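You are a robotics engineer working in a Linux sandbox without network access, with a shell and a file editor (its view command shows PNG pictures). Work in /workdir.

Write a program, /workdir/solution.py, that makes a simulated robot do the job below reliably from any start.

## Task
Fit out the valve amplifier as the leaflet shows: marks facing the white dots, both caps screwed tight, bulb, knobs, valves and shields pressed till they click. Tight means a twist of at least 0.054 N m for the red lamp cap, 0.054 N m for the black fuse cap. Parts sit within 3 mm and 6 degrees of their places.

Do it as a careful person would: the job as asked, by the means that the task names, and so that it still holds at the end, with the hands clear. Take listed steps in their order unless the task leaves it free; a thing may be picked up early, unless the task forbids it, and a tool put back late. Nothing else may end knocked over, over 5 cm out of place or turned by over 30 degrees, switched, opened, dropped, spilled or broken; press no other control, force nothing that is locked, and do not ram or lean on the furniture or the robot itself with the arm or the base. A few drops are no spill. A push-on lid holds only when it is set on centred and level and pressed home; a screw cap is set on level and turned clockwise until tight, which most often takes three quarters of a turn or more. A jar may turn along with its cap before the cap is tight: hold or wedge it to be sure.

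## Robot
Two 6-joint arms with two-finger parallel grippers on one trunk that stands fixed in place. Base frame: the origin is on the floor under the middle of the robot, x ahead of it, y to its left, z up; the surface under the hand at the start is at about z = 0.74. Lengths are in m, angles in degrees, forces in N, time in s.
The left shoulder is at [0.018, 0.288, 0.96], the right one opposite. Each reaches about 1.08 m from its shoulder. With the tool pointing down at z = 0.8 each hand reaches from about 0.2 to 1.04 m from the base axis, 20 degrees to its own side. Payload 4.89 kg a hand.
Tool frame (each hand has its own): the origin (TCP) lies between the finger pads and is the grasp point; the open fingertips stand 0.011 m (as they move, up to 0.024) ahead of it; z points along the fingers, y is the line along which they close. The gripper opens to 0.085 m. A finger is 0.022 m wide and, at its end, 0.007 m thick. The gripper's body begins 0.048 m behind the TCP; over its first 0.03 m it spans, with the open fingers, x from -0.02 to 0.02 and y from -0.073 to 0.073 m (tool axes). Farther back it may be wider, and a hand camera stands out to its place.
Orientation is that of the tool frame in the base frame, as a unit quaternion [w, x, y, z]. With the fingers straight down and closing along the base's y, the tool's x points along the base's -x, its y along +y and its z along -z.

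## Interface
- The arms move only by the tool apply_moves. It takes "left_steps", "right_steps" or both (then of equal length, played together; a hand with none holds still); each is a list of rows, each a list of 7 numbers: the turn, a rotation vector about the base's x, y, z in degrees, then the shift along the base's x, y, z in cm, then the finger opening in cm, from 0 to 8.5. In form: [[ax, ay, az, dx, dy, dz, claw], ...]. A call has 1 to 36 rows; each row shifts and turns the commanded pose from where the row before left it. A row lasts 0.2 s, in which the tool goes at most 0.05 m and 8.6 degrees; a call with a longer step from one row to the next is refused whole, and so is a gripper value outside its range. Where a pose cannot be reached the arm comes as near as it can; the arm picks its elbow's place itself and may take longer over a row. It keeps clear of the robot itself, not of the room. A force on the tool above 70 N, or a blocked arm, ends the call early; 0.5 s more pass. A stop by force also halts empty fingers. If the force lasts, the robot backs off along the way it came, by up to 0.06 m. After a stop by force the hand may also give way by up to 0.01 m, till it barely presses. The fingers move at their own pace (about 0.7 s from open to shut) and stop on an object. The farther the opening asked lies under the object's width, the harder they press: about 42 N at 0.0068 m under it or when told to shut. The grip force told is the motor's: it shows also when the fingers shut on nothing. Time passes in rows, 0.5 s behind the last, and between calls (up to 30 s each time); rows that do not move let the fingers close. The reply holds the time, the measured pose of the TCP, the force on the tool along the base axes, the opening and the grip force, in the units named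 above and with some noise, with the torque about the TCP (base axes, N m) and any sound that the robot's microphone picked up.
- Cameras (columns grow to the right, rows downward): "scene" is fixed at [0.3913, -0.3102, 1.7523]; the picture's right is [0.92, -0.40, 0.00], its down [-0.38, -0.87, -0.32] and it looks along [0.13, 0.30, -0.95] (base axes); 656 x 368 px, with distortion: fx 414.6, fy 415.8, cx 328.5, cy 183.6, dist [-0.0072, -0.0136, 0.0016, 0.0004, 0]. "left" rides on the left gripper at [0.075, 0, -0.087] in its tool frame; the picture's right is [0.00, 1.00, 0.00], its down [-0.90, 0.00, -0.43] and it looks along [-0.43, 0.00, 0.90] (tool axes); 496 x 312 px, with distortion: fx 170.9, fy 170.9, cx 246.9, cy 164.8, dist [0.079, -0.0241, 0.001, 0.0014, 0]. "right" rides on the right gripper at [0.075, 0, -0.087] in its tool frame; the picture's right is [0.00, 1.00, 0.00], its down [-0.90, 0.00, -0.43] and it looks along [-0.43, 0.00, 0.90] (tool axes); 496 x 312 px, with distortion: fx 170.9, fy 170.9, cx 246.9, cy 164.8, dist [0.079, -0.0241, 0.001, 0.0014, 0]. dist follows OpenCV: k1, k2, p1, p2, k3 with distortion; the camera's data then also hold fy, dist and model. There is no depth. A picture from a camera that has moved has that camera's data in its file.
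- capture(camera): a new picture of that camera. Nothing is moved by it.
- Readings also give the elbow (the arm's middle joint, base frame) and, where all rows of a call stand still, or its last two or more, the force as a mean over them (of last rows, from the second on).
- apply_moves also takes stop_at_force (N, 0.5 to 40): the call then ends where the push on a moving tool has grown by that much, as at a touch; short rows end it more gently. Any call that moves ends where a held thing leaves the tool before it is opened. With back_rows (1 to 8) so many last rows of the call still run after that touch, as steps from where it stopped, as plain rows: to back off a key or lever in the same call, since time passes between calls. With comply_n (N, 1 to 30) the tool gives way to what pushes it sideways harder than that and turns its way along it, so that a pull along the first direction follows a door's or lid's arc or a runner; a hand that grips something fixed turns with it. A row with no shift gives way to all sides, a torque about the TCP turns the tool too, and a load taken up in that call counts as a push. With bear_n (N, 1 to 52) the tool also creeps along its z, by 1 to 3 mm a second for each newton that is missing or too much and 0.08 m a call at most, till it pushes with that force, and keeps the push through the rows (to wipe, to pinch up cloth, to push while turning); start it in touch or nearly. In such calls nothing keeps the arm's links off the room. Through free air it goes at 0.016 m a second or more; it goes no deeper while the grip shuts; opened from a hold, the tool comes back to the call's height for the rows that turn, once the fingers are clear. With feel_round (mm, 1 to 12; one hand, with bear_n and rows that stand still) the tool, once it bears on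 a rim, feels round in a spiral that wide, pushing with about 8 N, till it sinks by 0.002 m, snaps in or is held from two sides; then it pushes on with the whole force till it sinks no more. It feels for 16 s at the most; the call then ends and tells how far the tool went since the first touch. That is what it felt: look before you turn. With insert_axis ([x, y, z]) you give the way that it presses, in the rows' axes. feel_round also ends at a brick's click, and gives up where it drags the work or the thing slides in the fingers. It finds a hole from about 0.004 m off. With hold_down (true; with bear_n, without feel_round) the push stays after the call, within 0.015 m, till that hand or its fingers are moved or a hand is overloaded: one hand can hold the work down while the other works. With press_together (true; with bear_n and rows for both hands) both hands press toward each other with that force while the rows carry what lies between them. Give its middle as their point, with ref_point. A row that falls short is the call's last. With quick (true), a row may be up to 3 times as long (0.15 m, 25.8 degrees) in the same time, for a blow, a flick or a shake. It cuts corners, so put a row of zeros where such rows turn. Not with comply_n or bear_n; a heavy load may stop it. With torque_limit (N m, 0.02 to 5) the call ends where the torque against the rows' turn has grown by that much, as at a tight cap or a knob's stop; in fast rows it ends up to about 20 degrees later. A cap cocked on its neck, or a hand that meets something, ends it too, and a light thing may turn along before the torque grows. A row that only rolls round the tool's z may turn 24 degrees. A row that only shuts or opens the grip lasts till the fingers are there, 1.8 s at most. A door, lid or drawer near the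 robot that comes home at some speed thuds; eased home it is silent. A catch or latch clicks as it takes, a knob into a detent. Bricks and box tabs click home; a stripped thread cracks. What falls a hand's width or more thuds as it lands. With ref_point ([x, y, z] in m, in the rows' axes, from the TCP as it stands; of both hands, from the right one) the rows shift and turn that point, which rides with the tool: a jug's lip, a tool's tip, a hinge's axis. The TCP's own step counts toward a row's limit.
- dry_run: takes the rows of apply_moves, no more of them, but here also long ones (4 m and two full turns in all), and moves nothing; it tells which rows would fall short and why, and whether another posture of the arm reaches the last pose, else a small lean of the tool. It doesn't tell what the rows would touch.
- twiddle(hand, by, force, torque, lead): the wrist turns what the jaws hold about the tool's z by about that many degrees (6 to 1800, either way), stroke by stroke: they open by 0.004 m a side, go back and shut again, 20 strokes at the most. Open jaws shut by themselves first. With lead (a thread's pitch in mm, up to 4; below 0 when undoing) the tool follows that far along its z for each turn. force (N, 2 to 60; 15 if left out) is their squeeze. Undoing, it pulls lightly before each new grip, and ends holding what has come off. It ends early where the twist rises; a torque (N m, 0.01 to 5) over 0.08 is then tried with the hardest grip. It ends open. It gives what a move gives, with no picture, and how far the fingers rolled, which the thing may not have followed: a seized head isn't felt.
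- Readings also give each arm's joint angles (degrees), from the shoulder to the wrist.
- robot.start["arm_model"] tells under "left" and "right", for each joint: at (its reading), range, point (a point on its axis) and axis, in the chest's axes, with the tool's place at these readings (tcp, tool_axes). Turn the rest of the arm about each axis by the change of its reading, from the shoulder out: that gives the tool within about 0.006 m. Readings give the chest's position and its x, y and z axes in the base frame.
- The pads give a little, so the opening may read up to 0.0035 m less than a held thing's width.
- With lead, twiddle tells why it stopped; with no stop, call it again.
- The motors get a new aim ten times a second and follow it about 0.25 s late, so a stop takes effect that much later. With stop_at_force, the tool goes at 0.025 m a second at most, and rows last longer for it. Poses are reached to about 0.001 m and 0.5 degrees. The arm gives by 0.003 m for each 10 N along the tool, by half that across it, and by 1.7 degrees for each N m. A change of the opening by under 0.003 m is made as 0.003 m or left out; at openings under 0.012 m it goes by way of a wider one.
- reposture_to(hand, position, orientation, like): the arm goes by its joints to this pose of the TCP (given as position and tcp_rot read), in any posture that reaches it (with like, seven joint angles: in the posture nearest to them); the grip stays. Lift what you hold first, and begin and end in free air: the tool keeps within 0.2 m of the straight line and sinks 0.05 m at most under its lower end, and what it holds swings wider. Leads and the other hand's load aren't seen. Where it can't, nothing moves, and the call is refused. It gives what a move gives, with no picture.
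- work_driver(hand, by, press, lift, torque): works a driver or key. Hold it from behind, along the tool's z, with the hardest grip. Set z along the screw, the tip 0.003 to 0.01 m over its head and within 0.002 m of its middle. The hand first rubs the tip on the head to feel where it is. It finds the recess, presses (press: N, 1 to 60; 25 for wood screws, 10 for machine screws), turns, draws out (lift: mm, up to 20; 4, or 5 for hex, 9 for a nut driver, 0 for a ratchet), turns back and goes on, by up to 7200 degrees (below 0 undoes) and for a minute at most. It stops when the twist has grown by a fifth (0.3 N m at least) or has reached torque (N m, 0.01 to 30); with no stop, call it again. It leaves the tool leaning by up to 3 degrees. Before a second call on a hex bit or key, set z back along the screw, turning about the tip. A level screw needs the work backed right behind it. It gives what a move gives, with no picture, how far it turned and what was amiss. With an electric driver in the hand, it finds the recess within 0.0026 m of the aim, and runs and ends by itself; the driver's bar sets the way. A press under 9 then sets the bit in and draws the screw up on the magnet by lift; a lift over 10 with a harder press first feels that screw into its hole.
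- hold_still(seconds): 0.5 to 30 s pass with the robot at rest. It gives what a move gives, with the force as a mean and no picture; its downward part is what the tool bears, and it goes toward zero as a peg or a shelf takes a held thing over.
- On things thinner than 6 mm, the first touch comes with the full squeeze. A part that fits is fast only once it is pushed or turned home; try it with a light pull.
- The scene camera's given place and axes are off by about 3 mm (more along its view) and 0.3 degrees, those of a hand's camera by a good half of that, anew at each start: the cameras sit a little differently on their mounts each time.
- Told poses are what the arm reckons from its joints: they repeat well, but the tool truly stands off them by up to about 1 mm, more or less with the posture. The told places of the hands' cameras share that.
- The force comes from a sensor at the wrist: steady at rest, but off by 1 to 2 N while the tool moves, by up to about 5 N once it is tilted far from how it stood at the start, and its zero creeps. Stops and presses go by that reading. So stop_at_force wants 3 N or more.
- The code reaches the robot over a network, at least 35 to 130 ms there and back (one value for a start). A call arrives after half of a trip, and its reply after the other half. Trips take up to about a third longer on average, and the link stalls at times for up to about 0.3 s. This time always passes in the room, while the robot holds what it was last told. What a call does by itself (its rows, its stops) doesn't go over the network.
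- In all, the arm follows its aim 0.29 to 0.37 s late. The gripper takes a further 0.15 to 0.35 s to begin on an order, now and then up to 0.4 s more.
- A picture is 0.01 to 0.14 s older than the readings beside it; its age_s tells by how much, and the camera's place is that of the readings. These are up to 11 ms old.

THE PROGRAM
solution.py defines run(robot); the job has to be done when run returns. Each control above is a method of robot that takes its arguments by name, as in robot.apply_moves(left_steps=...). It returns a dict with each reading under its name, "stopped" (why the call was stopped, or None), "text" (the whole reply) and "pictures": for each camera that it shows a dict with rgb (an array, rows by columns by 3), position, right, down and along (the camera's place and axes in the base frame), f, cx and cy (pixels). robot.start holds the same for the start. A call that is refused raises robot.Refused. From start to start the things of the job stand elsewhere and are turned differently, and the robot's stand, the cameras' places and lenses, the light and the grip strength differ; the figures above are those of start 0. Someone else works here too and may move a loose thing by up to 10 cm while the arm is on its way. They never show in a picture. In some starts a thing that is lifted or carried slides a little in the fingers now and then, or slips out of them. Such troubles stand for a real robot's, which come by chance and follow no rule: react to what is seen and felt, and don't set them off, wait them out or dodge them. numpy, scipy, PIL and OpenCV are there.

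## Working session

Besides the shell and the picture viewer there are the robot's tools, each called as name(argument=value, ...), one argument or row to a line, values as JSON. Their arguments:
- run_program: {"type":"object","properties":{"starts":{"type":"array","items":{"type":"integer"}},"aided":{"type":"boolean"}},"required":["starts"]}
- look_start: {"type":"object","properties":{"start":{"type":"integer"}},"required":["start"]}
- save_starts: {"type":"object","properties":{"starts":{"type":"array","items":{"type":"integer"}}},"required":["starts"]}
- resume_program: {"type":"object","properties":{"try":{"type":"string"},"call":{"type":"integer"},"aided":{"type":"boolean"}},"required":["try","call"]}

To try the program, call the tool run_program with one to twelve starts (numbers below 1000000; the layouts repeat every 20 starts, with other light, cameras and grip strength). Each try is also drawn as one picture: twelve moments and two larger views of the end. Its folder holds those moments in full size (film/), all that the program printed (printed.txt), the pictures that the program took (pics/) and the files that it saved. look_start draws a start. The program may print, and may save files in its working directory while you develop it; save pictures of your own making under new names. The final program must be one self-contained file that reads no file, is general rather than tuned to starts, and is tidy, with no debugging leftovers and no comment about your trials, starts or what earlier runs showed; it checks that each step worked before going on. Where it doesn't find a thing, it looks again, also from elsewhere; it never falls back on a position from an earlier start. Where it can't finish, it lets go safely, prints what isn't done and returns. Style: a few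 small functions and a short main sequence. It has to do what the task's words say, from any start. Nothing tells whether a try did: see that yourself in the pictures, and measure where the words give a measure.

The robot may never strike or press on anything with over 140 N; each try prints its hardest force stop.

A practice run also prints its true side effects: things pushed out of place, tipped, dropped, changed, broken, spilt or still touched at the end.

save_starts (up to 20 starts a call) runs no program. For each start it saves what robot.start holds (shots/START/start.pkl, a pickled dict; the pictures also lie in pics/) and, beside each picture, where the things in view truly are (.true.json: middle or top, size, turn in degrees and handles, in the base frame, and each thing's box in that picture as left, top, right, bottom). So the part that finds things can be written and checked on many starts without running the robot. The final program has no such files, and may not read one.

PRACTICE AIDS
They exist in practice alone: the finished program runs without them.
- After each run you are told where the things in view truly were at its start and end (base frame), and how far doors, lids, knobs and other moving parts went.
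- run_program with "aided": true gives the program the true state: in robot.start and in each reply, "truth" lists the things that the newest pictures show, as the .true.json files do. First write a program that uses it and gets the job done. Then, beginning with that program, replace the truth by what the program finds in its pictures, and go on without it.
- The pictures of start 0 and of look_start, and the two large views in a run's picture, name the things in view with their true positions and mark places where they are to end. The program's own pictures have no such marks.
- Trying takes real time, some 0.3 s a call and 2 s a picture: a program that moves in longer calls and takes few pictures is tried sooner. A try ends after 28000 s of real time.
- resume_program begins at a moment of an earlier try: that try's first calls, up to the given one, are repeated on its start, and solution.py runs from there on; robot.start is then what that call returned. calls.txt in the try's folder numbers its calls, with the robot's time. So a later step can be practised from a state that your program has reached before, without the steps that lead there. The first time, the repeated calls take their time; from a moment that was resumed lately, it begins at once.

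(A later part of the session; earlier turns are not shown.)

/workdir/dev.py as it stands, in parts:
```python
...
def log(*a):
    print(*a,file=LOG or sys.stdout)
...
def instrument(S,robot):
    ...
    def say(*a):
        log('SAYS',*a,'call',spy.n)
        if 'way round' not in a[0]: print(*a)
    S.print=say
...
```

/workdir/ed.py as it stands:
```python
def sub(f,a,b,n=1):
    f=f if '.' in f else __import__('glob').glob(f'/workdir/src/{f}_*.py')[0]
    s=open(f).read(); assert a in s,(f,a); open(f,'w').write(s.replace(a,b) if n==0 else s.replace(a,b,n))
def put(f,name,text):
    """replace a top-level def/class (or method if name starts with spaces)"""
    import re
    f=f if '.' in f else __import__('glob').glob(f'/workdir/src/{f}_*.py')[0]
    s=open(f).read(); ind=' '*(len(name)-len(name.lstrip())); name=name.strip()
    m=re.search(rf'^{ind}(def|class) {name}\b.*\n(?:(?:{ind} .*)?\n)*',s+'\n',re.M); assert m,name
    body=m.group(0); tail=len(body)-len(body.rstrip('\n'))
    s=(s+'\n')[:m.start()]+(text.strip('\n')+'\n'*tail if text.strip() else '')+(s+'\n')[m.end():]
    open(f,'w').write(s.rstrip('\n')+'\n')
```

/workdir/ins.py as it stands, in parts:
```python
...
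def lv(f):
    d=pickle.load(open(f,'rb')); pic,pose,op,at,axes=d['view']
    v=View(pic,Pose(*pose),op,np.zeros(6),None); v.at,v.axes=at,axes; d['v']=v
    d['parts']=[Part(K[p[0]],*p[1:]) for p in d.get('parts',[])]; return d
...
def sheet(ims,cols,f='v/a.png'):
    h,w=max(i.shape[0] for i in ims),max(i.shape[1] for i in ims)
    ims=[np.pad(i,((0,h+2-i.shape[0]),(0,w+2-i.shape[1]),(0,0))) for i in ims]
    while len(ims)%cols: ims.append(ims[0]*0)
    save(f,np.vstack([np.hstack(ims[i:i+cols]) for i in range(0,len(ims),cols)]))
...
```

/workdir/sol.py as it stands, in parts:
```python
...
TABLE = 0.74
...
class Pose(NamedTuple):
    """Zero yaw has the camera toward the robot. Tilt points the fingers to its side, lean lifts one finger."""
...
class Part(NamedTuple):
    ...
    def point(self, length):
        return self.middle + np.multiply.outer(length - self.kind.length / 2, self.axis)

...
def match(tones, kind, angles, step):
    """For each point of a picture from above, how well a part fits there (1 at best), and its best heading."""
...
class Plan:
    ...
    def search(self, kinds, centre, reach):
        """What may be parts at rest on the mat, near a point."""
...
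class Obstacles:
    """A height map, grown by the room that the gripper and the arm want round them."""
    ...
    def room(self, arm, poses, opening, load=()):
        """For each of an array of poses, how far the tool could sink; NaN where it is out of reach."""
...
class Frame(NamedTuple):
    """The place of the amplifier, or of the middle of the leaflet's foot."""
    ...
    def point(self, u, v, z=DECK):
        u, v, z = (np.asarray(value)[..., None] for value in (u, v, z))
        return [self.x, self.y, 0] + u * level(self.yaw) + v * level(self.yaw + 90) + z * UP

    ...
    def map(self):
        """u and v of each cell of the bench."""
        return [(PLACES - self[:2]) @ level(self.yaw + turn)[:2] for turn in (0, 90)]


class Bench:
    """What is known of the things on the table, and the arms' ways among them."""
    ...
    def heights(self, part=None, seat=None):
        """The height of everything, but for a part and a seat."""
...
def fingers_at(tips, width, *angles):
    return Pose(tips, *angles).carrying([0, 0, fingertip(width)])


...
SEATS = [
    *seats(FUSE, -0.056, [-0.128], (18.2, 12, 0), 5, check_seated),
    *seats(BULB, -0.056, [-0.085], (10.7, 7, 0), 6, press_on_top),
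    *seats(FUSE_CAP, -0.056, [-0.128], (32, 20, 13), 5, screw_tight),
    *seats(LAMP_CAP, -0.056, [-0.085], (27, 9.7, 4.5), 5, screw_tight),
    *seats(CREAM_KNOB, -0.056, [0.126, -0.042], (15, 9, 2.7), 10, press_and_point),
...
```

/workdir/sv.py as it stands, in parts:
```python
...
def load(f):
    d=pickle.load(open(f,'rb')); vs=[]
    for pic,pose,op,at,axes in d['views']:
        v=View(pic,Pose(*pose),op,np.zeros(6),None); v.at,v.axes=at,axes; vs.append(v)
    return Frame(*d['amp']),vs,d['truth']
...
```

run_program(
  starts=[47,50,41,42,43,44,45,48],
  aided=true,
)

```text
start 47: the program ran to its end; ended at 2719 s after 1153 calls; force stops 0; side effects: none; picture: runs/022_start47/film.png
truly, at the start (base frame, m): mains fuse middle [0.564, -0.181, 0.761], turned -68.0 degrees; small valve middle [0.704, 0.364, 0.75], turned 81.0 degrees; valve shield middle [0.419, -0.148, 0.755], turned 96.0 degrees; small valve middle [0.725, 0.312, 0.75], turned -9.0 degrees; valve shield middle [0.44, -0.032, 0.755], turned -26.0 degrees; small valve middle [0.74, 0.161, 0.75], turned -54.0 degrees; valve shield middle [0.863, -0.185, 0.755], turned 136.0 degrees; power valve middle [0.695, 0.42, 0.756], turned 156.0 degrees; power valve middle [0.442, 0.269, 0.756], turned -100.0 degrees; rectifier valve middle [0.408, 0.367, 0.756], turned -128.0 degrees; cream amplifier knob middle [0.747, -0.061, 0.749], turned -176.0 degrees; black amplifier knob middle [0.386, 0.074, 0.749], turned -28.0 degrees; black amplifier knob middle [0.403, 0.204, 0.749], turned -70.0 degrees; black amplifier knob middle [0.45, 0.139, 0.749], turned 18.0 degrees; cream amplifier knob middle [0.369, 0.274, 0.749], turned -88.0 degrees; pilot bulb middle [0.559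, -0.09, 0.745], turned -99.0 degrees
truly, at the end (base frame, m): small valve middle [0.596, 0.188, 0.818], turned -180.0 degrees; valve shield middle [0.596, 0.234, 0.82], turned -149.0 degrees; small valve middle [0.596, 0.234, 0.818], turned 171.0 degrees; valve shield middle [0.396, -0.024, 0.755], turned 141.0 degrees; small valve middle [0.576, 0.159, 0.801], turned -73.0 degrees; valve shield middle [0.596, 0.188, 0.82], turned -132.0 degrees; power valve middle [0.596, 0.039, 0.833], turned -90.0 degrees; power valve middle [0.596, 0.09, 0.832], turned -88.0 degrees; rectifier valve middle [0.596, -0.014, 0.839], turned -90.0 degrees; cream amplifier knob middle [0.54, 0.236, 0.802], turned -90.0 degrees; black amplifier knob middle [0.54, 0.152, 0.802], turned -90.0 degrees; black amplifier knob middle [0.54, 0.11, 0.803], turned -91.0 degrees; black amplifier knob middle [0.54, 0.194, 0.802], turned -90.0 degrees; cream amplifier knob middle [0.54, 0.068, 0.802], turned -90.0 degrees; pilot bulb middle [0.577, -0.058, 0.745], turned 47.0 degrees; red lamp cap middle [0.458, 0.071, 0.75], turned -46.0 degrees
Trouble: the arm was stopped on its way: test drop
Trouble: the bulb is out of reach
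Trouble: the bulb is out of reach
Trouble: the fingers did not find the bulb
Trouble: the bulb is out of reach
Trouble: no bulb could be picked up
Trouble: no bulb could be picked up
Trouble: no bulb could be picked up
Trouble: no bulb could be picked up
Trouble: the arm was stopped on its way: test drop
Trouble: the arm was stopped on its way: test drop
Trouble: the arm was stopped on its way: test drop
Trouble: the arm was stopped on its way: test drop
Trouble: no black knob could be picked up
Trouble: no black knob could be picked up
Trouble: no black knob could be picked up
Trouble: no black knob could be picked up
Trouble: no black knob could be picked up
Trouble: no black knob could be picked up
Trouble: no black knob could be picked up
Trouble: the arm was stopped on its way: test drop
Trouble: no small valve could be picked up
Trouble: no small valve could be picked up
Trouble: no small valve could be picked up
Trouble: no small valve could be picked up
Trouble: no small valve could be picked up
Trouble: no small valve could be picked up
Trouble: no small valve could be picked up
Trouble: no small valve could be picked up
Trouble: the arm was stopped on its way: test drop
Trouble: the arm was stopped on its way: test drop
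Trouble: the arm was stopped on its way: test drop
Trouble: the arm was stopped on its way: test drop
Trouble: the fingers did not find the power valve
Not done: bulb, lamp cap, black knob, small valve, shield

start 50: the program ran to its end; ended at 3473 s after 1443 calls; force stops 0; side effects: valve shield3 on the floor; picture: runs/022_start50/film.png
truly, at the start (base frame, m): mains fuse middle [0.69, -0.365, 0.761], turned -112.0 degrees; small valve middle [0.657, 0.231, 0.75], turned -6.0 degrees; valve shield middle [0.505, -0.236, 0.755], turned -176.0 degrees; small valve middle [0.613, 0.247, 0.75], turned 117.0 degrees; valve shield middle [0.503, -0.144, 0.755], turned -36.0 degrees; small valve middle [0.474, 0.061, 0.75], turned 70.0 degrees; valve shield middle [0.496, -0.299, 0.755], turned 101.0 degrees; power valve middle [0.542, 0.194, 0.755], turned 167.0 degrees; power valve middle [0.506, 0.119, 0.755], turned 160.0 degrees; rectifier valve middle [0.836, 0.107, 0.756], turned -70.0 degrees; cream amplifier knob middle [0.842, -0.096, 0.749], turned -173.0 degrees; black amplifier knob middle [0.832, -0.152, 0.749], turned -18.0 degrees; black amplifier knob middle [0.568, -0.105, 0.749], turned -111.0 degrees; black amplifier knob middle [0.567, -0.215, 0.749], turned 140.0 degrees; cream amplifier knob middle [0.53, -0.391, 0.749], turned 91.0 degrees; pilot bulb middle [0.845, -0.353, 0.745], turned -77.0 degrees
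truly, at the end (base frame, m): small valve middle [0.696, -0.012, 0.818], turned 69.0 degrees; valve shield middle [0.696, 0.034, 0.82], turned 105.0 degrees; small valve middle [0.696, 0.034, 0.818], turned -170.0 degrees; valve shield middle [0.696, -0.012, 0.82], turned -18.0 degrees; small valve middle [0.696, -0.058, 0.818], turned 169.0 degrees; valve shield middle [0.27, 0.234, 0.015], turned 87.0 degrees; power valve middle [0.542, -0.089, 0.755], turned 34.0 degrees; power valve middle [0.712, -0.132, 0.812], turned -34.0 degrees; rectifier valve middle [0.697, -0.214, 0.839], turned -89.0 degrees; cream amplifier knob middle [0.64, 0.036, 0.802], turned -90.0 degrees; black amplifier knob middle [0.64, -0.09, 0.802], turned -90.0 degrees; black amplifier knob middle [0.64, -0.048, 0.802], turned -90.0 degrees; black amplifier knob middle [0.64, -0.006, 0.802], turned -90.0 degrees; cream amplifier knob middle [0.64, -0.132, 0.802], turned -91.0 degrees; red lamp cap middle [0.64, -0.175, 0.81], turned -173.0 degrees; black fuse cap middle [0.64, -0.218, 0.815], turned 20.0 degrees
Trouble: the arm was stopped on its way: test drop
Trouble: the arm was stopped on its way: test drop
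Trouble: the arm was stopped on its way: test drop
Trouble: the arm was stopped on its way: test drop
Trouble: the arm was stopped on its way: test drop
Trouble: the arm was stopped on its way: test drop
Trouble: the arm was stopped on its way: test drop
Trouble: the arm was stopped on its way: test drop
Trouble: the arm was stopped on its way: test drop
Trouble: the arm was stopped on its way: test drop
Trouble: the arm was stopped on its way: test drop
Trouble: the shield is out of reach
Trouble: no shield could be picked up
Trouble: no shield could be picked up
Trouble: no shield could be picked up
Trouble: no shield could be picked up
Trouble: no shield could be picked up
Trouble: no shield could be picked up
Trouble: the arm was stopped on its way: test drop
Trouble: the power valve has slid in the fingers
Trouble: the arm was stopped on its way: test drop
Trouble: the power valve has slid in the fingers
Trouble: the power valve has slid in the fingers
Trouble: the power valve has slid in the fingers
Trouble: the power valve has slid in the fingers
Trouble: the power valve has slid in the fingers
Trouble: the power valve has slid in the fingers
Trouble: the power valve has slid in the fingers
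Trouble: the power valve has slid in the fingers
Trouble: the power valve has slid in the fingers
Trouble: the power valve has slid in the fingers
Trouble: the arm was stopped on its way: test drop
Trouble: the power valve has slid in the fingers
Trouble: the power valve has slid in the fingers
Trouble: the power valve has slid in the fingers
Not done: shield, power valve, power valve

start 41: the program ran to its end; ended at 2698 s after 1146 calls; force stops 0; side effects: none; picture: runs/022_start41/film.png
truly, at the start (base frame, m): mains fuse middle [0.519, -0.29, 0.761], turned -78.0 degrees; small valve middle [0.529, 0.201, 0.75], turned 105.0 degrees; valve shield middle [0.379, 0.001, 0.755], turned 168.0 degrees; small valve middle [0.737, -0.005, 0.75], turned -5.0 degrees; valve shield middle [0.397, -0.154, 0.755], turned 98.0 degrees; small valve middle [0.405, 0.163, 0.75], turned 117.0 degrees; valve shield middle [0.462, -0.159, 0.755], turned 140.0 degrees; power valve middle [0.658, 0.234, 0.756], turned 22.0 degrees; power valve middle [0.752, -0.154, 0.756], turned -9.0 degrees; rectifier valve middle [0.419, 0.082, 0.756], turned -4.0 degrees; cream amplifier knob middle [0.459, -0.338, 0.749], turned 126.0 degrees; black amplifier knob middle [0.761, 0.071, 0.749], turned -133.0 degrees; black amplifier knob middle [0.42, -0.096, 0.749], turned 69.0 degrees; black amplifier knob middle [0.448, -0.239, 0.749], turned -114.0 degrees; cream amplifier knob middle [0.462, 0.007, 0.749], turned 5.0 degrees; pilot bulb middle [0.728, -0.115, 0.745], turned -112.0 degrees
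truly, at the end (base frame, m): small valve middle [0.596, -0.012, 0.818], turned -146.0 degrees; valve shield middle [0.596, -0.012, 0.82], turned -136.0 degrees; small valve middle [0.658, -0.016, 0.85], turned 126.0 degrees; valve shield middle [0.393, -0.186, 0.755], turned -98.0 degrees; small valve middle [0.596, 0.034, 0.818], turned 124.0 degrees; valve shield middle [0.596, 0.034, 0.82], turned 165.0 degrees; power valve middle [0.596, -0.161, 0.833], turned -90.0 degrees; power valve middle [0.596, -0.11, 0.833], turned -89.0 degrees; rectifier valve middle [0.596, -0.214, 0.839], turned -90.0 degrees; cream amplifier knob middle [0.54, -0.132, 0.802], turned -91.0 degrees; black amplifier knob middle [0.54, -0.048, 0.802], turned -90.0 degrees; black amplifier knob middle [0.54, -0.006, 0.802], turned -90.0 degrees; cream amplifier knob middle [0.54, 0.036, 0.802], turned -89.0 degrees; red lamp cap middle [0.54, -0.175, 0.81], turned -127.0 degrees; black fuse cap middle [0.54, -0.218, 0.815], turned -16.0 degrees; maple guitar neck middle [0.493, -0.917, 0.774], turned -90.0 degrees
Trouble: the arm was stopped on its way: test drop
Trouble: the arm was stopped on its way: test drop
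Trouble: the arm was stopped on its way: test drop
Trouble: the arm was stopped on its way: test drop
Trouble: no black knob could be picked up
Trouble: no black knob could be picked up
Trouble: no black knob could be picked up
Trouble: no black knob could be picked up
Trouble: no black knob could be picked up
Trouble: no black knob could be picked up
Trouble: no black knob could be picked up
Trouble: no black knob could be picked up
Trouble: the arm was stopped on its way: test drop
Trouble: the arm was stopped on its way: test drop
Trouble: the small valve has slid in the fingers
Trouble: no small valve could be picked up
Trouble: no small valve could be picked up
Trouble: no small valve could be picked up
Trouble: no small valve could be picked up
Trouble: no small valve could be picked up
Trouble: no small valve could be picked up
Trouble: no small valve could be picked up
Trouble: no small valve could be picked up
Trouble: the arm was stopped on its way: test drop
Trouble: the shield did not click
Trouble: the arm was stopped on its way: test drop
Not done: black knob, small valve, shield

start 42: the program ran to its end; ended at 3334 s after 1329 calls; force stops 0; side effects: none; picture: runs/022_start42/film.png
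truly, at the start (base frame, m): mains fuse middle [0.498, -0.223, 0.761], turned -95.0 degrees; small valve middle [0.587, 0.267, 0.75], turned -25.0 degrees; valve shield middle [0.625, -0.244, 0.755], turned -65.0 degrees; small valve middle [0.705, 0.194, 0.75], turned -82.0 degrees; valve shield middle [0.411, -0.229, 0.755], turned 8.0 degrees; small valve middle [0.539, 0.124, 0.75], turned -174.0 degrees; valve shield middle [0.701, -0.254, 0.755], turned -148.0 degrees; power valve middle [0.414, 0.232, 0.756], turned 114.0 degrees; power valve middle [0.381, 0.032, 0.756], turned 131.0 degrees; rectifier valve middle [0.386, -0.128, 0.756], turned -78.0 degrees; cream amplifier knob middle [0.455, -0.095, 0.749], turned 162.0 degrees; black amplifier knob middle [0.448, -0.151, 0.749], turned 153.0 degrees; black amplifier knob middle [0.544, -0.315, 0.749], turned -165.0 degrees; black amplifier knob middle [0.463, -0.005, 0.749], turned 141.0 degrees; cream amplifier knob middle [0.731, -0.156, 0.749], turned 35.0 degrees; pilot bulb middle [0.398, -0.348, 0.745], turned -69.0 degrees
truly, at the end (base frame, m): small valve middle [0.614, 0.037, 0.818], turned -169.0 degrees; valve shield middle [0.625, -0.244, 0.755], turned -65.0 degrees; small valve middle [0.596, 0.084, 0.818], turned -175.0 degrees; valve shield middle [0.596, 0.084, 0.82], turned -177.0 degrees; small valve middle [0.539, 0.124, 0.75], turned -174.0 degrees; valve shield middle [0.701, -0.254, 0.755], turned -148.0 degrees; power valve middle [0.61, -0.027, 0.808], turned 77.0 degrees; power valve middle [0.596, -0.111, 0.833], turned -89.0 degrees; rectifier valve middle [0.536, -0.141, 0.824], turned -88.0 degrees; cream amplifier knob middle [0.444, -0.075, 0.749], turned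 83.0 degrees; black amplifier knob middle [0.52, -0.031, 0.799], turned -117.0 degrees; black amplifier knob middle [0.54, 0.002, 0.802], turned -90.0 degrees; black amplifier knob middle [0.54, 0.044, 0.802], turned -90.0 degrees; cream amplifier knob middle [0.54, 0.086, 0.802], turned -90.0 degrees; pilot bulb middle [0.54, -0.124, 0.805], turned 177.0 degrees; red lamp cap middle [0.466, -0.306, 0.75], turned 13.0 degrees
up
Trouble: no bulb could be picked up
Trouble: no bulb could be picked up
Trouble: no bulb could be picked up
Trouble: no bulb could be picked up
Trouble: the arm was stopped on its way: test drop
Trouble: the arm was stopped on its way: test drop
Trouble: the cream knob did not click
Trouble: the cream knob does not go in
Trouble: the cream knob did not click
Trouble: the cream knob does not go in
Trouble: the cream knob does not go in
Trouble: the cream knob does not go in
Trouble: the cream knob does not go in
Trouble: the arm was stopped on its way: test drop
Trouble: the arm was stopped on its way: test drop
Trouble: no black knob could be picked up
Trouble: no black knob could be picked up
Trouble: no black knob could be picked up
Trouble: no black knob could be picked up
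Trouble: no black knob could be picked up
Trouble: no black knob could be picked up
Trouble: no black knob could be picked up
Trouble: no black knob could be picked up
Trouble: the arm was stopped on its way: test drop
Trouble: the small valve is out of reach
Trouble: no small valve could be picked up
Trouble: no small valve could be picked up
Trouble: no small valve could be picked up
Trouble: no small valve could be picked up
Trouble: no small valve could be picked up
Trouble: no small valve could be picked up
Trouble: no small valve could be picked up
Trouble: no small valve could be picked up
Trouble: no small valve could be picked up
Trouble: no small valve could be picked up
Trouble: no small valve could be picked up
Trouble: no small valve could be picked up
Trouble: no small valve could be picked up
Trouble: no small valve could be picked up
Trouble: the arm was stopped on its way: test drop
Trouble: no rectifier could be picked up
Trouble: no rectifier could be picked up
Trouble: no rectifier could be picked up
Trouble: no rectifier could be picked up
Trouble: no rectifier could be picked up
Trouble: no rectifier could be picked up
Trouble: no rectifier could be picked up
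Trouble: the arm was stopped on its way: test drop
Trouble: no power valve could be picked up
Trouble: no power valve could be picked up
Trouble: no power valve could be picked up
Trouble: no power valve could be picked up
Trouble: no power valve could be picked up
Trouble: no power valve could be picked up
Trouble: no power valve could be picked up
Trouble: no power valve could be picked up
Not done: bulb, lamp cap, cream knob, black knob, small valve, small valve, shield, shield, rectifier, power valve

start 43: the program ran to its end; ended at 2750 s after 1138 calls; force stops 0; side effects: none; picture: runs/022_start43/film.png
truly, at the start (base frame, m): mains fuse middle [0.605, -0.229, 0.761], turned -109.0 degrees; small valve middle [0.445, -0.08, 0.75], turned -127.0 degrees; valve shield middle [0.498, -0.074, 0.755], turned -114.0 degrees; small valve middle [0.485, 0.27, 0.75], turned -6.0 degrees; valve shield middle [0.794, -0.009, 0.755], turned 154.0 degrees; small valve middle [0.682, 0.221, 0.778], turned -90.0 degrees; valve shield middle [0.656, -0.316, 0.755], turned -28.0 degrees; power valve middle [0.798, 0.121, 0.756], turned -85.0 degrees; power valve middle [0.741, 0.288, 0.756], turned 133.0 degrees; rectifier valve middle [0.745, 0.18, 0.756], turned -105.0 degrees; cream amplifier knob middle [0.559, -0.33, 0.749], turned -57.0 degrees; black amplifier knob middle [0.584, 0.293, 0.749], turned 119.0 degrees; black amplifier knob middle [0.547, -0.247, 0.749], turned -24.0 degrees; black amplifier knob middle [0.485, 0.142, 0.749], turned 69.0 degrees; cream amplifier knob middle [0.523, 0.087, 0.749], turned -84.0 degrees; pilot bulb middle [0.781, -0.179, 0.745], turned -5.0 degrees
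truly, at the end (base frame, m): mains fuse middle [0.59, -0.168, 0.806], turned -131.0 degrees; small valve middle [0.646, 0.084, 0.818], turned -172.0 degrees; valve shield middle [0.465, -0.058, 0.755], turned 174.0 degrees; small valve middle [0.642, 0.163, 0.769], turned -88.0 degrees; valve shield middle [0.794, -0.009, 0.755], turned 154.0 degrees; small valve middle [0.674, 0.041, 0.8], turned -173.0 degrees; valve shield middle [0.646, 0.084, 0.82], turned -178.0 degrees; power valve middle [0.647, -0.06, 0.833], turned -90.0 degrees; power valve middle [0.646, -0.111, 0.833], turned -91.0 degrees; rectifier valve middle [0.646, -0.164, 0.839], turned -90.0 degrees; cream amplifier knob middle [0.59, 0.086, 0.802], turned -90.0 degrees; black amplifier knob middle [0.581, 0.023, 0.801], turned 1.0 degrees; black amplifier knob middle [0.59, 0.044, 0.802], turned -90.0 degrees; black amplifier knob middle [0.59, 0.002, 0.802], turned -90.0 degrees; cream amplifier knob middle [0.544, 0.008, 0.751], turned -88.0 degrees; red lamp cap middle [0.59, -0.125, 0.81], turned 93.0 degrees
Trouble: the fingers did not find the bulb
Trouble: the arm was stopped on its way: test drop
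Trouble: the arm was stopped on its way: test drop
Trouble: no fuse cap could be picked up
Trouble: no fuse cap could be picked up
Trouble: no fuse cap could be picked up
Trouble: no fuse cap could be picked up
Trouble: no fuse cap could be picked up
Trouble: no fuse cap could be picked up
Trouble: no fuse cap could be picked up
Trouble: the arm was stopped on its way: test drop
Trouble: the arm was stopped on its way: test drop
Trouble: the cream knob is out of reach
Trouble: the cream knob is out of reach
Trouble: no cream knob could be picked up
Trouble: no cream knob could be picked up
Trouble: no cream knob could be picked up
Trouble: no cream knob could be picked up
Trouble: no cream knob could be picked up
Trouble: the arm was stopped on its way: test drop
Trouble: no black knob could be picked up
Trouble: no black knob could be picked up
Trouble: no black knob could be picked up
Trouble: no black knob could be picked up
Trouble: no black knob could be picked up
Trouble: no black knob could be picked up
Trouble: no black knob could be picked up
Trouble: the arm was stopped on its way: test drop
Trouble: the arm was stopped on its way: test drop
Trouble: no small valve could be picked up
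Trouble: no small valve could be picked up
Trouble: no small valve could be picked up
Trouble: no small valve could be picked up
Trouble: no small valve could be picked up
Trouble: no small valve could be picked up
Trouble: no small valve could be picked up
Trouble: no small valve could be picked up
Trouble: no small valve could be picked up
Trouble: no small valve could be picked up
Trouble: no small valve could be picked up
Trouble: no small valve could be picked up
Trouble: no small valve could be picked up
Trouble: no small valve could be picked up
Trouble: no small valve could be picked up
Trouble: the arm was stopped on its way: test drop
Trouble: the arm was stopped on its way: test drop
Trouble: the arm was stopped on its way: test drop
Trouble: the arm was stopped on its way: test drop
Not done: fuse cap, cream knob, black knob, small valve, small valve, shield, shield

start 44: the program ran to its end; ended at 3028 s after 1345 calls; force stops 0; side effects: none; picture: runs/022_start44/film.png
truly, at the start (base frame, m): mains fuse middle [0.841, -0.315, 0.761], turned -65.0 degrees; small valve middle [0.756, 0.329, 0.75], turned 173.0 degrees; valve shield middle [0.556, -0.059, 0.755], turned -101.0 degrees; small valve middle [0.721, 0.349, 0.75], turned -116.0 degrees; valve shield middle [0.61, -0.239, 0.755], turned 155.0 degrees; small valve middle [0.79, 0.266, 0.75], turned 108.0 degrees; valve shield middle [0.83, -0.054, 0.755], turned -86.0 degrees; power valve middle [0.472, 0.016, 0.755], turned -59.0 degrees; power valve middle [0.525, 0.267, 0.756], turned -107.0 degrees; rectifier valve middle [0.504, 0.17, 0.756], turned -84.0 degrees; cream amplifier knob middle [0.508, -0.275, 0.749], turned 157.0 degrees; black amplifier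 knob middle [0.556, 0.028, 0.749], turned -29.0 degrees; black amplifier knob middle [0.849, 0.061, 0.749], turned -177.0 degrees; black amplifier knob middle [0.491, -0.18, 0.749], turned 137.0 degrees; cream amplifier knob middle [0.768, -0.261, 0.749], turned -123.0 degrees; pilot bulb middle [0.605, -0.334, 0.745], turned -38.0 degrees
truly, at the end (base frame, m): mains fuse middle [0.64, -0.168, 0.806], turned -79.0 degrees; small valve middle [0.696, 0.038, 0.818], turned 109.0 degrees; valve shield middle [0.696, 0.038, 0.82], turned -117.0 degrees; small valve middle [0.669, -0.04, 0.801], turned 143.0 degrees; valve shield middle [0.61, -0.239, 0.755], turned 155.0 degrees; small valve middle [0.696, 0.084, 0.818], turned 178.0 degrees; valve shield middle [0.696, 0.084, 0.82], turned 165.0 degrees; power valve middle [0.696, -0.06, 0.833], turned -88.0 degrees; power valve middle [0.696, -0.111, 0.833], turned -90.0 degrees; rectifier valve middle [0.696, -0.164, 0.839], turned -88.0 degrees; cream amplifier knob middle [0.64, -0.082, 0.802], turned -90.0 degrees; black amplifier knob middle [0.64, 0.044, 0.802], turned -90.0 degrees; black amplifier knob middle [0.64, 0.002, 0.803], turned -104.0 degrees; black amplifier knob middle [0.64, -0.04, 0.802], turned -90.0 degrees; cream amplifier knob middle [0.64, 0.086, 0.802], turned -91.0 degrees; red lamp cap middle [0.64, -0.125, 0.81], turned 94.0 degrees
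Trouble: the arm was stopped on its way: test drop
Trouble: the arm was stopped on its way: test drop
Trouble: no fuse cap could be picked up
Trouble: no fuse cap could be picked up
Trouble: no fuse cap could be picked up
Trouble: no fuse cap could be picked up
Trouble: no fuse cap could be picked up
Trouble: no fuse cap could be picked up
Trouble: no fuse cap could be picked up
Trouble: the arm was stopped on its way: test drop
Trouble: the arm was stopped on its way: test drop
Trouble: the black knob has slid in the fingers
Trouble: the black knob has slid in the fingers
Trouble: the black knob has slid in the fingers
Trouble: the black knob has slid in the fingers
Trouble: the black knob has slid in the fingers
Trouble: the black knob has slid in the fingers
Trouble: the black knob has slid in the fingers
Trouble: the arm was stopped on its way: test drop
Trouble: the arm was stopped on its way: test drop
Trouble: the arm was stopped on its way: test drop
Trouble: no small valve could be picked up
Trouble: no small valve could be picked up
Trouble: no small valve could be picked up
Trouble: no small valve could be picked up
Trouble: no small valve could be picked up
Trouble: no small valve could be picked up
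Trouble: no small valve could be picked up
Trouble: the arm was stopped on its way: test drop
Trouble: the arm was stopped on its way: test drop
Trouble: the arm was stopped on its way: test drop
Trouble: the arm was stopped on its way: test drop
Trouble: the arm was stopped on its way: test drop
Not done: fuse cap, black knob, small valve, shield

start 45: the program ran to its end; ended at 3644 s after 1518 calls; force stops 0; side effects: large valve1 broken; picture: runs/022_start45/film.png
truly, at the start (base frame, m): mains fuse middle [0.575, -0.298, 0.761], turned -98.0 degrees; small valve middle [0.62, 0.205, 0.75], turned -121.0 degrees; valve shield middle [0.683, -0.379, 0.755], turned 89.0 degrees; small valve middle [0.748, -0.055, 0.75], turned 38.0 degrees; valve shield middle [0.446, -0.234, 0.755], turned -45.0 degrees; small valve middle [0.658, 0.138, 0.75], turned -102.0 degrees; valve shield middle [0.492, -0.381, 0.755], turned -48.0 degrees; power valve middle [0.383, -0.014, 0.756], turned -146.0 degrees; power valve middle [0.377, 0.059, 0.756], turned -145.0 degrees; rectifier valve middle [0.389, 0.12, 0.756], turned 128.0 degrees; cream amplifier knob middle [0.586, -0.367, 0.749], turned -134.0 degrees; black amplifier knob middle [0.452, -0.132, 0.749], turned -156.0 degrees; black amplifier knob middle [0.389, -0.162, 0.749], turned -165.0 degrees; black amplifier knob middle [0.461, 0.02, 0.749], turned -164.0 degrees; cream amplifier knob middle [0.743, 0.037, 0.749], turned -149.0 degrees; pilot bulb middle [0.409, -0.296, 0.745], turned 175.0 degrees
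truly, at the end (base frame, m): mains fuse middle [0.54, -0.218, 0.806], turned -120.0 degrees; small valve middle [0.596, 0.034, 0.818], turned 146.0 degrees; valve shield middle [0.759, -0.471, 0.755], turned -57.0 degrees; small valve middle [0.596, -0.012, 0.818], turned -124.0 degrees; valve shield middle [0.596, 0.034, 0.82], turned 165.0 degrees; small valve middle [0.596, -0.058, 0.818], turned 148.0 degrees; valve shield middle [0.596, -0.012, 0.82], turned -164.0 degrees; power valve middle [-8.325, 2.055, -60.014], turned -97.0 degrees; power valve middle [0.596, -0.161, 0.838], turned -90.0 degrees; rectifier valve middle [0.597, -0.214, 0.839], turned -89.0 degrees; cream amplifier knob middle [0.54, 0.036, 0.802], turned -89.0 degrees; black amplifier knob middle [0.54, -0.048, 0.802], turned -90.0 degrees; black amplifier knob middle [0.54, -0.006, 0.802], turned -90.0 degrees; black amplifier knob middle [0.54, -0.09, 0.802], turned -90.0 degrees; cream amplifier knob middle [0.54, -0.132, 0.802], turned -91.0 degrees; pilot bulb middle [0.54, -0.175, 0.804], turned 56.0 degrees
Trouble: the arm was stopped on its way: test drop
Trouble: the fingers did not find the fuse cap
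Trouble: no fuse cap could be picked up
Trouble: no fuse cap could be picked up
Trouble: no fuse cap could be picked up
Trouble: no fuse cap could be picked up
Trouble: no fuse cap could be picked up
Trouble: no fuse cap could be picked up
Trouble: the arm was stopped on its way: test drop
Trouble: the lamp cap does not go in
Trouble: the lamp cap is not in its seat
Trouble: no lamp cap could be picked up
Trouble: no lamp cap could be picked up
Trouble: no lamp cap could be picked up
Trouble: no lamp cap could be picked up
Trouble: no lamp cap could be picked up
Trouble: the arm was stopped on its way: test drop
Trouble: the arm was stopped on its way: test drop
Trouble: the arm was stopped on its way: test drop
Trouble: the rows must be a list of 1 to 36 entries
Trouble: the arm was stopped on its way: test drop
Trouble: the arm was stopped on its way: test drop
Trouble: the shield is out of reach
Trouble: the shield is out of reach
Trouble: the shield is out of reach
Trouble: no shield could be picked up
Trouble: no shield could be picked up
Trouble: no shield could be picked up
Trouble: no shield could be picked up
Trouble: no shield could be picked up
Trouble: the arm was stopped on its way: test drop
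Trouble: a place cannot be looked at
Trouble: the arm was stopped on its way: test drop
Trouble: a place cannot be looked at
Trouble: the stripe of the power valve does not face its dot yet
Trouble: the stripe of the power valve does not face its dot yet
Trouble: the stripe of the power valve does not face its dot yet
Trouble: the stripe of the power valve does not face its dot yet
Trouble: the stripe of the power valve does not face its dot yet
Trouble: the stripe of the power valve does not face its dot yet
Trouble: a place cannot be looked at
Trouble: a place cannot be looked at
Trouble: no power valve could be picked up
Trouble: no power valve could be picked up
Trouble: no power valve could be picked up
Trouble: no power valve could be picked up
Trouble: no power valve could be picked up
Trouble: no power valve could be picked up
Not done: fuse cap, lamp cap, shield, power valve, power valve

start 48: the program ran to its end; ended at 2557 s after 1056 calls; force stops 0; side effects: none; picture: runs/022_start48/film.png
truly, at the start (base frame, m): mains fuse middle [0.679, -0.178, 0.761], turned -92.0 degrees; small valve middle [0.439, 0.329, 0.75], turned 146.0 degrees; valve shield middle [0.491, 0.095, 0.755], turned 174.0 degrees; small valve middle [0.776, 0.379, 0.75], turned 55.0 degrees; valve shield middle [0.6, -0.125, 0.755], turned -175.0 degrees; small valve middle [0.542, 0.444, 0.75], turned 155.0 degrees; valve shield middle [0.734, -0.102, 0.755], turned -10.0 degrees; power valve middle [0.465, 0.383, 0.756], turned 130.0 degrees; power valve middle [0.711, 0.466, 0.756], turned 142.0 degrees; rectifier valve middle [0.481, 0.222, 0.756], turned 6.0 degrees; cream amplifier knob middle [0.543, -0.127, 0.749], turned -133.0 degrees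; black amplifier knob middle [0.514, 0.161, 0.749], turned 122.0 degrees; black amplifier knob middle [0.459, -0.04, 0.749], turned 95.0 degrees; black amplifier knob middle [0.773, 0.101, 0.749], turned 76.0 degrees; cream amplifier knob middle [0.464, -0.086, 0.749], turned -163.0 degrees; pilot bulb middle [0.77, -0.007, 0.745], turned 39.0 degrees
truly, at the end (base frame, m): small valve middle [0.645, 0.188, 0.818], turned 178.0 degrees; valve shield middle [0.646, 0.188, 0.82], turned 75.0 degrees; small valve middle [0.646, 0.234, 0.818], turned 177.0 degrees; valve shield middle [0.646, 0.234, 0.82], turned 165.0 degrees; small valve middle [0.646, 0.142, 0.818], turned 56.0 degrees; valve shield middle [0.646, 0.142, 0.82], turned 131.0 degrees; power valve middle [0.646, 0.09, 0.833], turned -90.0 degrees; power valve middle [0.646, 0.039, 0.833], turned -90.0 degrees; rectifier valve middle [0.646, -0.014, 0.839], turned -88.0 degrees; cream amplifier knob middle [0.59, 0.068, 0.802], turned -90.0 degrees; black amplifier knob middle [0.59, 0.194, 0.802], turned -90.0 degrees; black amplifier knob middle [0.59, 0.152, 0.802], turned -90.0 degrees; black amplifier knob middle [0.59, 0.11, 0.802], turned -89.0 degrees; cream amplifier knob middle [0.59, 0.236, 0.802], turned -90.0 degrees; red lamp cap middle [0.59, 0.025, 0.81], turned 95.0 degrees; black fuse cap middle [0.59, -0.018, 0.815], turned 91.0 degrees
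Trouble: the arm was stopped on its way: test drop
Trouble: the arm was stopped on its way: test drop
Trouble: the arm was stopped on its way: stopped in row 1 (left hand): the held thing left the tool; the commanded pose is now the measured one
Trouble: the small valve is out of reach
Trouble: the arm was stopped on its way: test drop
Trouble: the arm was stopped on its way: test drop
Trouble: the arm was stopped on its way: test drop
Trouble: the arm was stopped on its way: test drop
Trouble: the arm was stopped on its way: test drop
The amplifier is fitted out.
```

```bash
cd /workdir
python3 - <<'E'
from ed import *
sub('dev.py','''        if 'way round' not in a[0]: print(*a)''','''        if 'way round' not in a[0] and 'test drop' not in a[0] and a[0] not in st.setdefault('said',[]) and (len(st['said'])<4 or a[0][:4]!='Trou'): print(*a); st['said'].append(a[0])''')
E
cat > drops.py <<'E'
import glob,re,sys,numpy as np,ast
for f in sorted(glob.glob(f'runs/{sys.argv[1]}_start*/log.txt')):
    L=[l for l in open(f).read().split('\n') if l[:3]!='  #']
    amp=np.array(re.search(r'CAL right \[(.*?)\]',' '.join(L))[1].split(),float)[:2]
    for i,l in enumerate(L):
        if l.startswith('DROP'):
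            m=re.match(r'DROP (.*) row (\S+) (\[.*?\])',l); p=np.array(ast.literal_eval(m[3])); end=next(k for k in range(i,len(L)) if L[k][:4] in('DONE','FAIL'))
            seen=[x for k in range(i,end) if L[k][:6]=='LANDED' for x in ast.literal_eval(L[k][7:])]
            seat=lambda c,t:c[2]>.8 and t<3 and min(abs(c[0]-amp[0]),abs(c[0]-amp[0]+.056))<.002
            seen=[x for x in seen if not seat(*x)]
            c=min(seen,key=lambda x:np.hypot(*(x[0]-p)[:2]),default=None); mm=lambda a:np.rint(1e3*np.array(a)).astype(int)
            print(f[14:16],f'{m[1]:11s} {m[2]:6s}',mm(p-[*amp,.74]),'->',*([mm(np.array(c[0])-[*amp,.74]),'tilt',c[1]] if c else ['?']),L[end][:4],'thud'*('thud' in l))
E
python3 drops.py 022 | sort -k2,3 | tr -s ' '
```

```text
41 black knob 15/21 [-55 84 149] -> [ 7 102 63] tilt 22 DONE 
42 black knob 17/22 [-55 42 121] -> [-76 9 59] tilt 0 DONE 
42 black knob 2/24 [-129 39 111] -> [-135 36 9] tilt 0 DONE 
43 black knob 22/28 [-54 17 122] -> [-68 63 61] tilt 99 FAIL 
44 black knob 15/24 [-89 34 119] -> [-109 5 9] tilt 0 DONE thud
44 black knob 20/21 [-56 42 121] -> [-109 5 9] tilt 0 FAIL 
44 black knob 3/31 [-151 -100 123] -> [-156 -105 9] tilt 0 DONE 
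47 black knob 1/15 [-210 -36 111] -> [-188 -20 9] tilt 0 DONE 
47 black knob 13/15 [-56 0 122] -> ? FAIL 
47 black knob 5/21 [-122 44 115] -> [-140 33 9] tilt 0 DONE thud
50 black knob 2/11 [-114 -3 113] -> [-129 -16 9] tilt 0 DONE 
42 bulb 19/20 [-76 -85 116] -> ? FAIL 
48 bulb 20/34 [-105 -89 118] -> [-128 -117 5] tilt 87 DONE thud
41 bulb 20/35 [ 80 -168 158] -> [ 90 -257 5] tilt 87 DONE thud
43 bulb 3/33 [ 120 -211 155] -> [ 130 -290 5] tilt 87 DONE 
42 cream knob 4/12 [-107 -21 116] -> [-142 -28 9] tilt 180 FAIL 
42 cream knob 7/21 [-106 19 114] -> [-158 1 9] tilt 180 DONE 
43 cream knob 10/17 [-72 -9 118] -> [-101 48 11] tilt 99 FAIL 
43 cream knob 4/10 [-72 127 119] -> [-148 136 9] tilt 0 DONE 
45 cream knob 7/31 [ 91 46 149] -> [124 77 9] tilt 0 DONE thud
45 cream knob 9/20 [ 36 125 148] -> [123 66 9] tilt 0 DONE 
50 cream knob 10/30 [-124 -140 115] -> [-139 -201 9] tilt 0 DONE 
47 fuse 11/15 [ -56 -128 137] -> [ -32 -212 3] tilt 90 DONE 
50 fuse 14/14 [ -7 -270 129] -> [ -6 -276 21] tilt 0 DONE 
44 fuse 4/19 [ 99 -241 131] -> [ 145 -275 21] tilt 0 DONE 
41 fuse cap 9/21 [ -21 -195 140] -> ? DONE thud
43 fuse cap 26/36 [-106 2 154] -> ? FAIL thud
44 fuse cap 4/18 [ -58 -184 94] -> ? FAIL 
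45 fuse cap 13/18 [-114 -208 75] -> ? FAIL 
47 fuse cap 9/14 [ -98 -221 70] -> ? DONE 
50 fuse cap 26/32 [-169 48 118] -> ? DONE thud
41 lamp cap 10/28 [ -64 -245 149] -> [ 1 -263 10] tilt 94 DONE thud
45 lamp cap 3/20 [-183 -249 60] -> [-191 -230 14] tilt 0 FAIL 
50 lamp cap 3/18 [-126 -138 80] -> ? DONE 
41 power valve 28/32 [-163 7 84] -> [-155 3 16] tilt 92 DONE thud
42 power valve 23/29 [-19 -52 163] -> [14 13 68] tilt 97 DONE 
43 power valve 2/33 [112 348 154] -> [103 334 16] tilt 92 DONE 
43 power valve 4/28 [133 160 154] -> [149 198 16] tilt 92 DONE 
44 power valve 20/32 [-156 27 61] -> [-175 36 16] tilt 92 DONE 
44 power valve 9/27 [-114 0 162] -> [-161 103 16] tilt 92 DONE thud
45 power valve 7/13 [-163 13 73] -> [-115 113 16] tilt 92 FAIL 
47 power valve 5/29 [-169 11 152] -> [-181 21 16] tilt 92 DONE thud
48 power valve 29/36 [-158 58 63] -> [-188 87 16] tilt 92 DONE 
50 power valve 26/33 [-26 -57 164] -> [ 4 -46 72] tilt 104 FAIL 
50 power valve 8/32 [-147 11 164] -> [-229 95 16] tilt 92 FAIL thud
42 rectifier 21/30 [ -41 -114 188] -> [ -60 -101 84] tilt 96 FAIL 
48 rectifier 3/33 [-171 15 161] -> [-158 1 17] tilt 90 DONE 
47 rectifier 30/31 [ -9 -124 161] -> [-147 50 17] tilt 90 DONE 
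44 rectifier 4/16 [-181 106 82] -> [-176 163 17] tilt 90 DONE 
43 rectifier 5/36 [ 80 225 130] -> [ 99 237 17] tilt 90 DONE 
45 rectifier 6/26 [-139 -6 169] -> [-165 -27 17] tilt 90 DONE thud
50 rectifier 6/30 [127 199 193] -> [140 197 17] tilt 90 DONE thud
44 shield 10/22 [-160 -10 60] -> [-161 -31 15] tilt 90 DONE 
47 shield 11/36 [ 136 -200 155] -> [ 180 -228 15] tilt 90 DONE 
50 shield 12/24 [-108 7 180] -> [-426 323 -725] tilt 90 FAIL thud
44 shield 14/14 [-154 0 65] -> [-134 -15 15] tilt 90 DONE 
48 shield 15/26 [-119 -129 132] -> [ -82 -145 64] tilt 90 DONE 
47 shield 2/13 [-161 -87 62] -> [-200 -135 15] tilt 90 DONE 
48 shield 23/32 [-54 -11 179] -> [-173 -23 15] tilt 90 DONE 
43 shield 24/26 [-172 37 65] -> [-180 -18 15] tilt 90 DONE thud
50 shield 25/26 [-170 -74 66] -> [-218 -39 15] tilt 90 DONE 
50 shield 3/27 [-188 -123 160] -> [-180 -108 15] tilt 90 DONE 
45 shield 4/31 [ -86 -280 180] -> [-143 -310 15] tilt 90 DONE thud
41 shield 7/26 [-88 89 182] -> [-133 -68 15] tilt 90 DONE 
48 shield 8/26 [-95 0 183] -> [-146 29 15] tilt 90 DONE thud
45 shield 8/29 [ 8 -198 134] -> [-143 -310 15] tilt 90 DONE thud
41 small valve 12/36 [ 33 57 144] -> [ 63 74 110] tilt 90 DONE 
41 small valve 8/21 [-115 139 87] -> [-151 231 11] tilt 90 DONE 
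42 small valve 26/26 [-15 80 127] -> [18 77 78] tilt 44 FAIL 
43 small valve 12/24 [-69 177 164] -> [ -3 203 29] tilt 90 FAIL thud
43 small valve 14/14 [ 2 124 136] -> [29 81 60] tilt 90 DONE 
44 small valve 27/31 [-14 32 141] -> [-27 0 61] tilt 90 FAIL 
44 small valve 7/36 [ 38 321 118] -> [ 56 342 11] tilt 90 DONE 
45 small valve 2/31 [157 39 143] -> [149 20 11] tilt 90 DONE 
47 small valve 12/28 [-16 38 149] -> [-20 51 61] tilt 91 DONE 
48 small valve 26/36 [-131 79 90] -> [-119 51 11] tilt 90 DONE 
50 small valve 18/21 [-157 26 62] -> [-122 72 11] tilt 90 DONE 
50 small valve 22/35 [-62 31 143] -> [-192 -21 11] tilt 90 DONE 
50 small valve 28/35 [-158 25 85] -> [-155 25 11] tilt 90 DONE 
```

```bash
cd /workdir && grep -v '^  #' runs/022_start45/log.txt | sed -n '/FIT 16/,$p' | grep -v -E 'STAYS|LANDED' | cut -c1-200 | head -48; echo;  grep -v '^  #' runs/022_start45/log.txt | sed -n '/FIT 14/,/FIT 15/p' | grep -v -E 'STAYS|LANDED' | cut -c1-200 | head -24
```

```text
FIT 16 power valve call 1239 t 3089.2
INSPECT 161 power valve [0.375 0.065] h297 fit0.75 -> power valve [0.377 0.061] h-59 fit0.70 err[-0.3  1.5] yaw-145.0
PICK left power valve [0.377 0.061] h-59 fit0.70 yaw-59 tilt0 open46.0
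HELD power valve 31.9 [40.8  0.   7.7]
LAY power valve
DROP power valve row 7/13 [0.433, -0.0769, 0.8127]  heard: crash
SAYS Trouble: the arm was stopped on its way: test drop call 1258
INSPECT 162 power valve [ 0.433 -0.077] h-59 fit0.70 -> 
INSPECT 164 fuse cap [0.464 0.03 ] h355 fit0.65 -> 
SAYS Trouble: a place cannot be looked at call 1294
INSPECT 166 power valve [0.481 0.023] h301 fit0.74 -> power valve [0.479 0.025] h-57 fit0.78 err[-1.5  1.8] yaw-145.0
PICK left power valve [0.479 0.025] h-57 fit0.78 yaw-57 tilt0 open46.0
HELD power valve 31.9 [20.5  0.3 19.2]
LAY power valve
INSPECT 167 power valve [ 0.44 -0.09] h-90 fit0.78 -> power valve [ 0.432 -0.091] h-89 fit0.81 err[-1.2  2.4] yaw-178.0
PICK left power valve [ 0.432 -0.091] h-89 fit0.81 yaw-89 tilt38 open46.0
HELD power valve 28.8 [46.8  0.  48.3]
SET power valve l in10.0 touch[-0.   4.4 10.3]*T(-0,5,13,0) touch[ 0.4 -0.2  9.6]T(-0,0,10,0) bear13[ 0.7 -0.   6.6]T(-0,0,7,0)
STRIPE 169 hand-0 177.9 [(178.0, 0)]
STRIPE 170 hand50 None [(-180.0, 0)]
SAYS Trouble: the stripe of the power valve does not face its dot yet call 1351
STRIPE 173 hand0 179.7 [(-180.0, 0)]
STRIPE 174 hand50 None [(-180.0, 0)]
SAYS Trouble: the stripe of the power valve does not face its dot yet call 1369
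STRIPE 177 hand-0 179.8 [(-180.0, 0)]
STRIPE 178 hand50 None [(179.0, 0)]
SAYS Trouble: the stripe of the power valve does not face its dot yet call 1383
STRIPE 181 hand-0 -179.9 [(-180.0, 0)]
STRIPE 182 hand50 None [(-180.0, 0)]
SAYS Trouble: the stripe of the power valve does not face its dot yet call 1403
STRIPE 185 hand-0 179.6 [(-180.0, 0)]
STRIPE 186 hand50 None [(-180.0, 0)]
SAYS Trouble: the stripe of the power valve does not face its dot yet call 1417
STRIPE 189 hand-0 179.4 [(-180.0, 0)]
STRIPE 190 hand50 None [(-180.0, 0)]
SAYS Trouble: the stripe of the power valve does not face its dot yet call 1431
FAILED power valve
FIT 17 power valve call 1433 t 3453.9
SAYS Trouble: a place cannot be looked at call 1460
INSPECT 193 fuse cap [ 0.539 -0.269] h103 fit0.68 -> 
SAYS Trouble: a place cannot be looked at call 1496
INSPECT 195 power valve [0.608 0.109] h0 fit0.65 wood -> 
INSPECT 196 power valve [0.548 0.109] h0 fit0.65 wood -> 
INSPECT 197 power valve [0.488 0.109] h0 fit0.65 wood -> 
SAYS Trouble: no power valve could be picked up call 1505
SAYS Trouble: no power valve could be picked up call 1507
SAYS Trouble: no power valve could be picked up call 1509
SAYS Trouble: no power valve could be picked up call 1511

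FIT 14 shield call 1002 t 2486.2
INSPECT 117 shield [0.811 0.334] h91 fit0.71 -> shield [0.811 0.334] h91 fit0.71
ROLL shield [0.811 0.334] h91 fit0.71
INSPECT 118 shield [0.811 0.334] h91 fit0.71 -> shield [0.811 0.335] h91 fit0.62
SAYS Trouble: the shield is out of reach call 1009
INSPECT 120 fuse cap [ 0.393 -0.034] h29 fit0.64 -> 
INSPECT 121 fuse cap [0.382 0.084] h119 fit0.63 -> fuse cap [0.382 0.08 ] h135 fit0.62
INSPECT 122 power valve [0.488 0.108] h0 fit0.65 wood -> 
INSPECT 123 power valve [0.548 0.108] h0 fit0.65 wood -> 
INSPECT 124 power valve [0.608 0.108] h0 fit0.65 wood -> 
INSPECT 125 power valve [0.378 0.06 ] h303 fit0.64 -> power valve [0.378 0.061] h-59 fit0.63 err[0.6 2.1] yaw-145.0
SURVEY 3 weak: ['power valve [0.378 0.061] h301 fit0.63']
INSPECT 126 fuse cap [ 0.539 -0.269] h105 fit0.68 -> 
INSPECT 127 fuse cap [0.382 0.082] h119 fit0.63 -> fuse cap [0.381 0.081] h135 fit0.62
INSPECT 128 shield [0.828 0.32 ] h357 fit0.69 -> shield [0.828 0.316] h169 fit0.63
INSPECT 129 power valve [0.488 0.109] h0 fit0.65 wood -> 
INSPECT 130 power valve [0.548 0.109] h0 fit0.65 wood -> 
INSPECT 131 power valve [0.608 0.109] h0 fit0.65 wood -> 
INSPECT 132 power valve [0.378 0.06 ] h303 fit0.63 -> power valve [0.377 0.061] h-59 fit0.63 err[0.  1.9] yaw-145.0
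SURVEY 5 weak: ['fuse cap [0.86  0.287] h171 fit0.70', 'shield [0.828 0.316] h169 fit0.63', 'power valve [0.377 0.061] h301 fit0.63']
INSPECT 133 shield [0.828 0.316] h169 fit0.63 -> shield [0.829 0.318] h173 fit0.64
ROLL shield [0.829 0.318] h173 fit0.64
INSPECT 134 shield [0.829 0.318] h173 fit0.64 -> 
SAYS Trouble: the shield is out of reach call 1101
```

```bash
cd /workdir && cat sv.py | head -20 && cat > t1.py <<'E'
from ins import *
class R: pass
import sol
def bench(amp,loaded):
    r=R(); r.start=pickle.load(open('shots/0/start.pkl','rb')) if os.path.exists('shots/0/start.pkl') else None
    b=Bench(r); b.amp=Frame(*amp); b.loaded=[SEATS[i] for i in loaded]; b.clutter[:]=TABLE
    for a in b.arms: a.amp=b.amp
    return b
if __name__=='__main__':
  for n in (15,16,17):
    for amp in [(0.596,-0.09,0),(0.5967,-0.0893,0.1),(0.6955,0.1105,-.1)]:
        b=bench(amp,range(n+1)); seat=SEATS[n]; k=seat.kind; o=Obstacles(b.heights(seat=seat),0.002)
        for arm in b.arms:
            poses=[fingers_at(arm.amp.point(seat.u,seat.v,seat.home+k.length-.019),k.width+.009,t) for t in (0,12,-12,25,-25,50,-50,90)]
            print(n,arm.side,(1e3*o.room(arm,Pose(*map(np.array,zip(*poses))),k.width+.009)).round())
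E
ls shots | head -3; python3 t1.py; python3 - <<'E'
from ins import *
ims=[]
for f in ('runs/022_start45/insp_161.pkl','runs/022_start45/insp_125.pkl'):
    d=lv(f); ims.append(d['v'].rgb)
sheet(ims,2)
E
```

```text
import pickle,sys,glob,numpy as np,cv2
from sol import *
def load(f):
    d=pickle.load(open(f,'rb')); vs=[]
    for pic,pose,op,at,axes in d['views']:
        v=View(pic,Pose(*pose),op,np.zeros(6),None); v.at,v.axes=at,axes; vs.append(v)
    return Frame(*d['amp']),vs,d['truth']
def save(f,rgb): cv2.imwrite(f,np.ascontiguousarray(np.clip(rgb,0,255)[...,::-1]).astype(np.uint8))
def mosaic(amp,vs,z=.75,res=.001):
    u=np.arange(.3,-.3,-res); v=np.arange(.55,-.55,-res); P=amp.point(u[:,None],v,z)
    out=np.zeros(P.shape,np.float32); best=np.full(P.shape[:2],9.)
    for w in vs:
        rgb,free=w.sample(P,w.rgb,w.free); d=np.linalg.norm((P-w.at)[...,:2],axis=-1)+(free<.99)*9
        m=d<best; out[m]=rgb[m]; best[m]=d[m]
    return out
if __name__=='__main__':
    amp,vs,T=load(sys.argv[1]); save('v/a.png',mosaic(amp,vs,res=.0008))
    ims=[(w.rgb*(1+(1-w.free[...,None])*np.array([1.5,0,0])))[::-1,::-1] for w in vs]
    while len(ims)%3: ims.append(ims[0]*0)
    save('v/b.png',np.vstack([np.hstack(ims[i:i+3]) for i in range(0,len(ims),3)]))
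0
1
10Traceback (most recent call last):
  File "/workdir/t1.py", line 12, in <module>
    b=bench(amp,range(n+1)); seat=SEATS[n]; k=seat.kind; o=Obstacles(b.heights(seat=seat),0.002)
  File "/workdir/t1.py", line 5, in bench
    r=R(); r.start=pickle.load(open('shots/0/start.pkl','rb')) if os.path.exists('shots/0/start.pkl') else None
                                                                  ^^
NameError: name 'os' is not defined. Did you forget to import 'os'?
```

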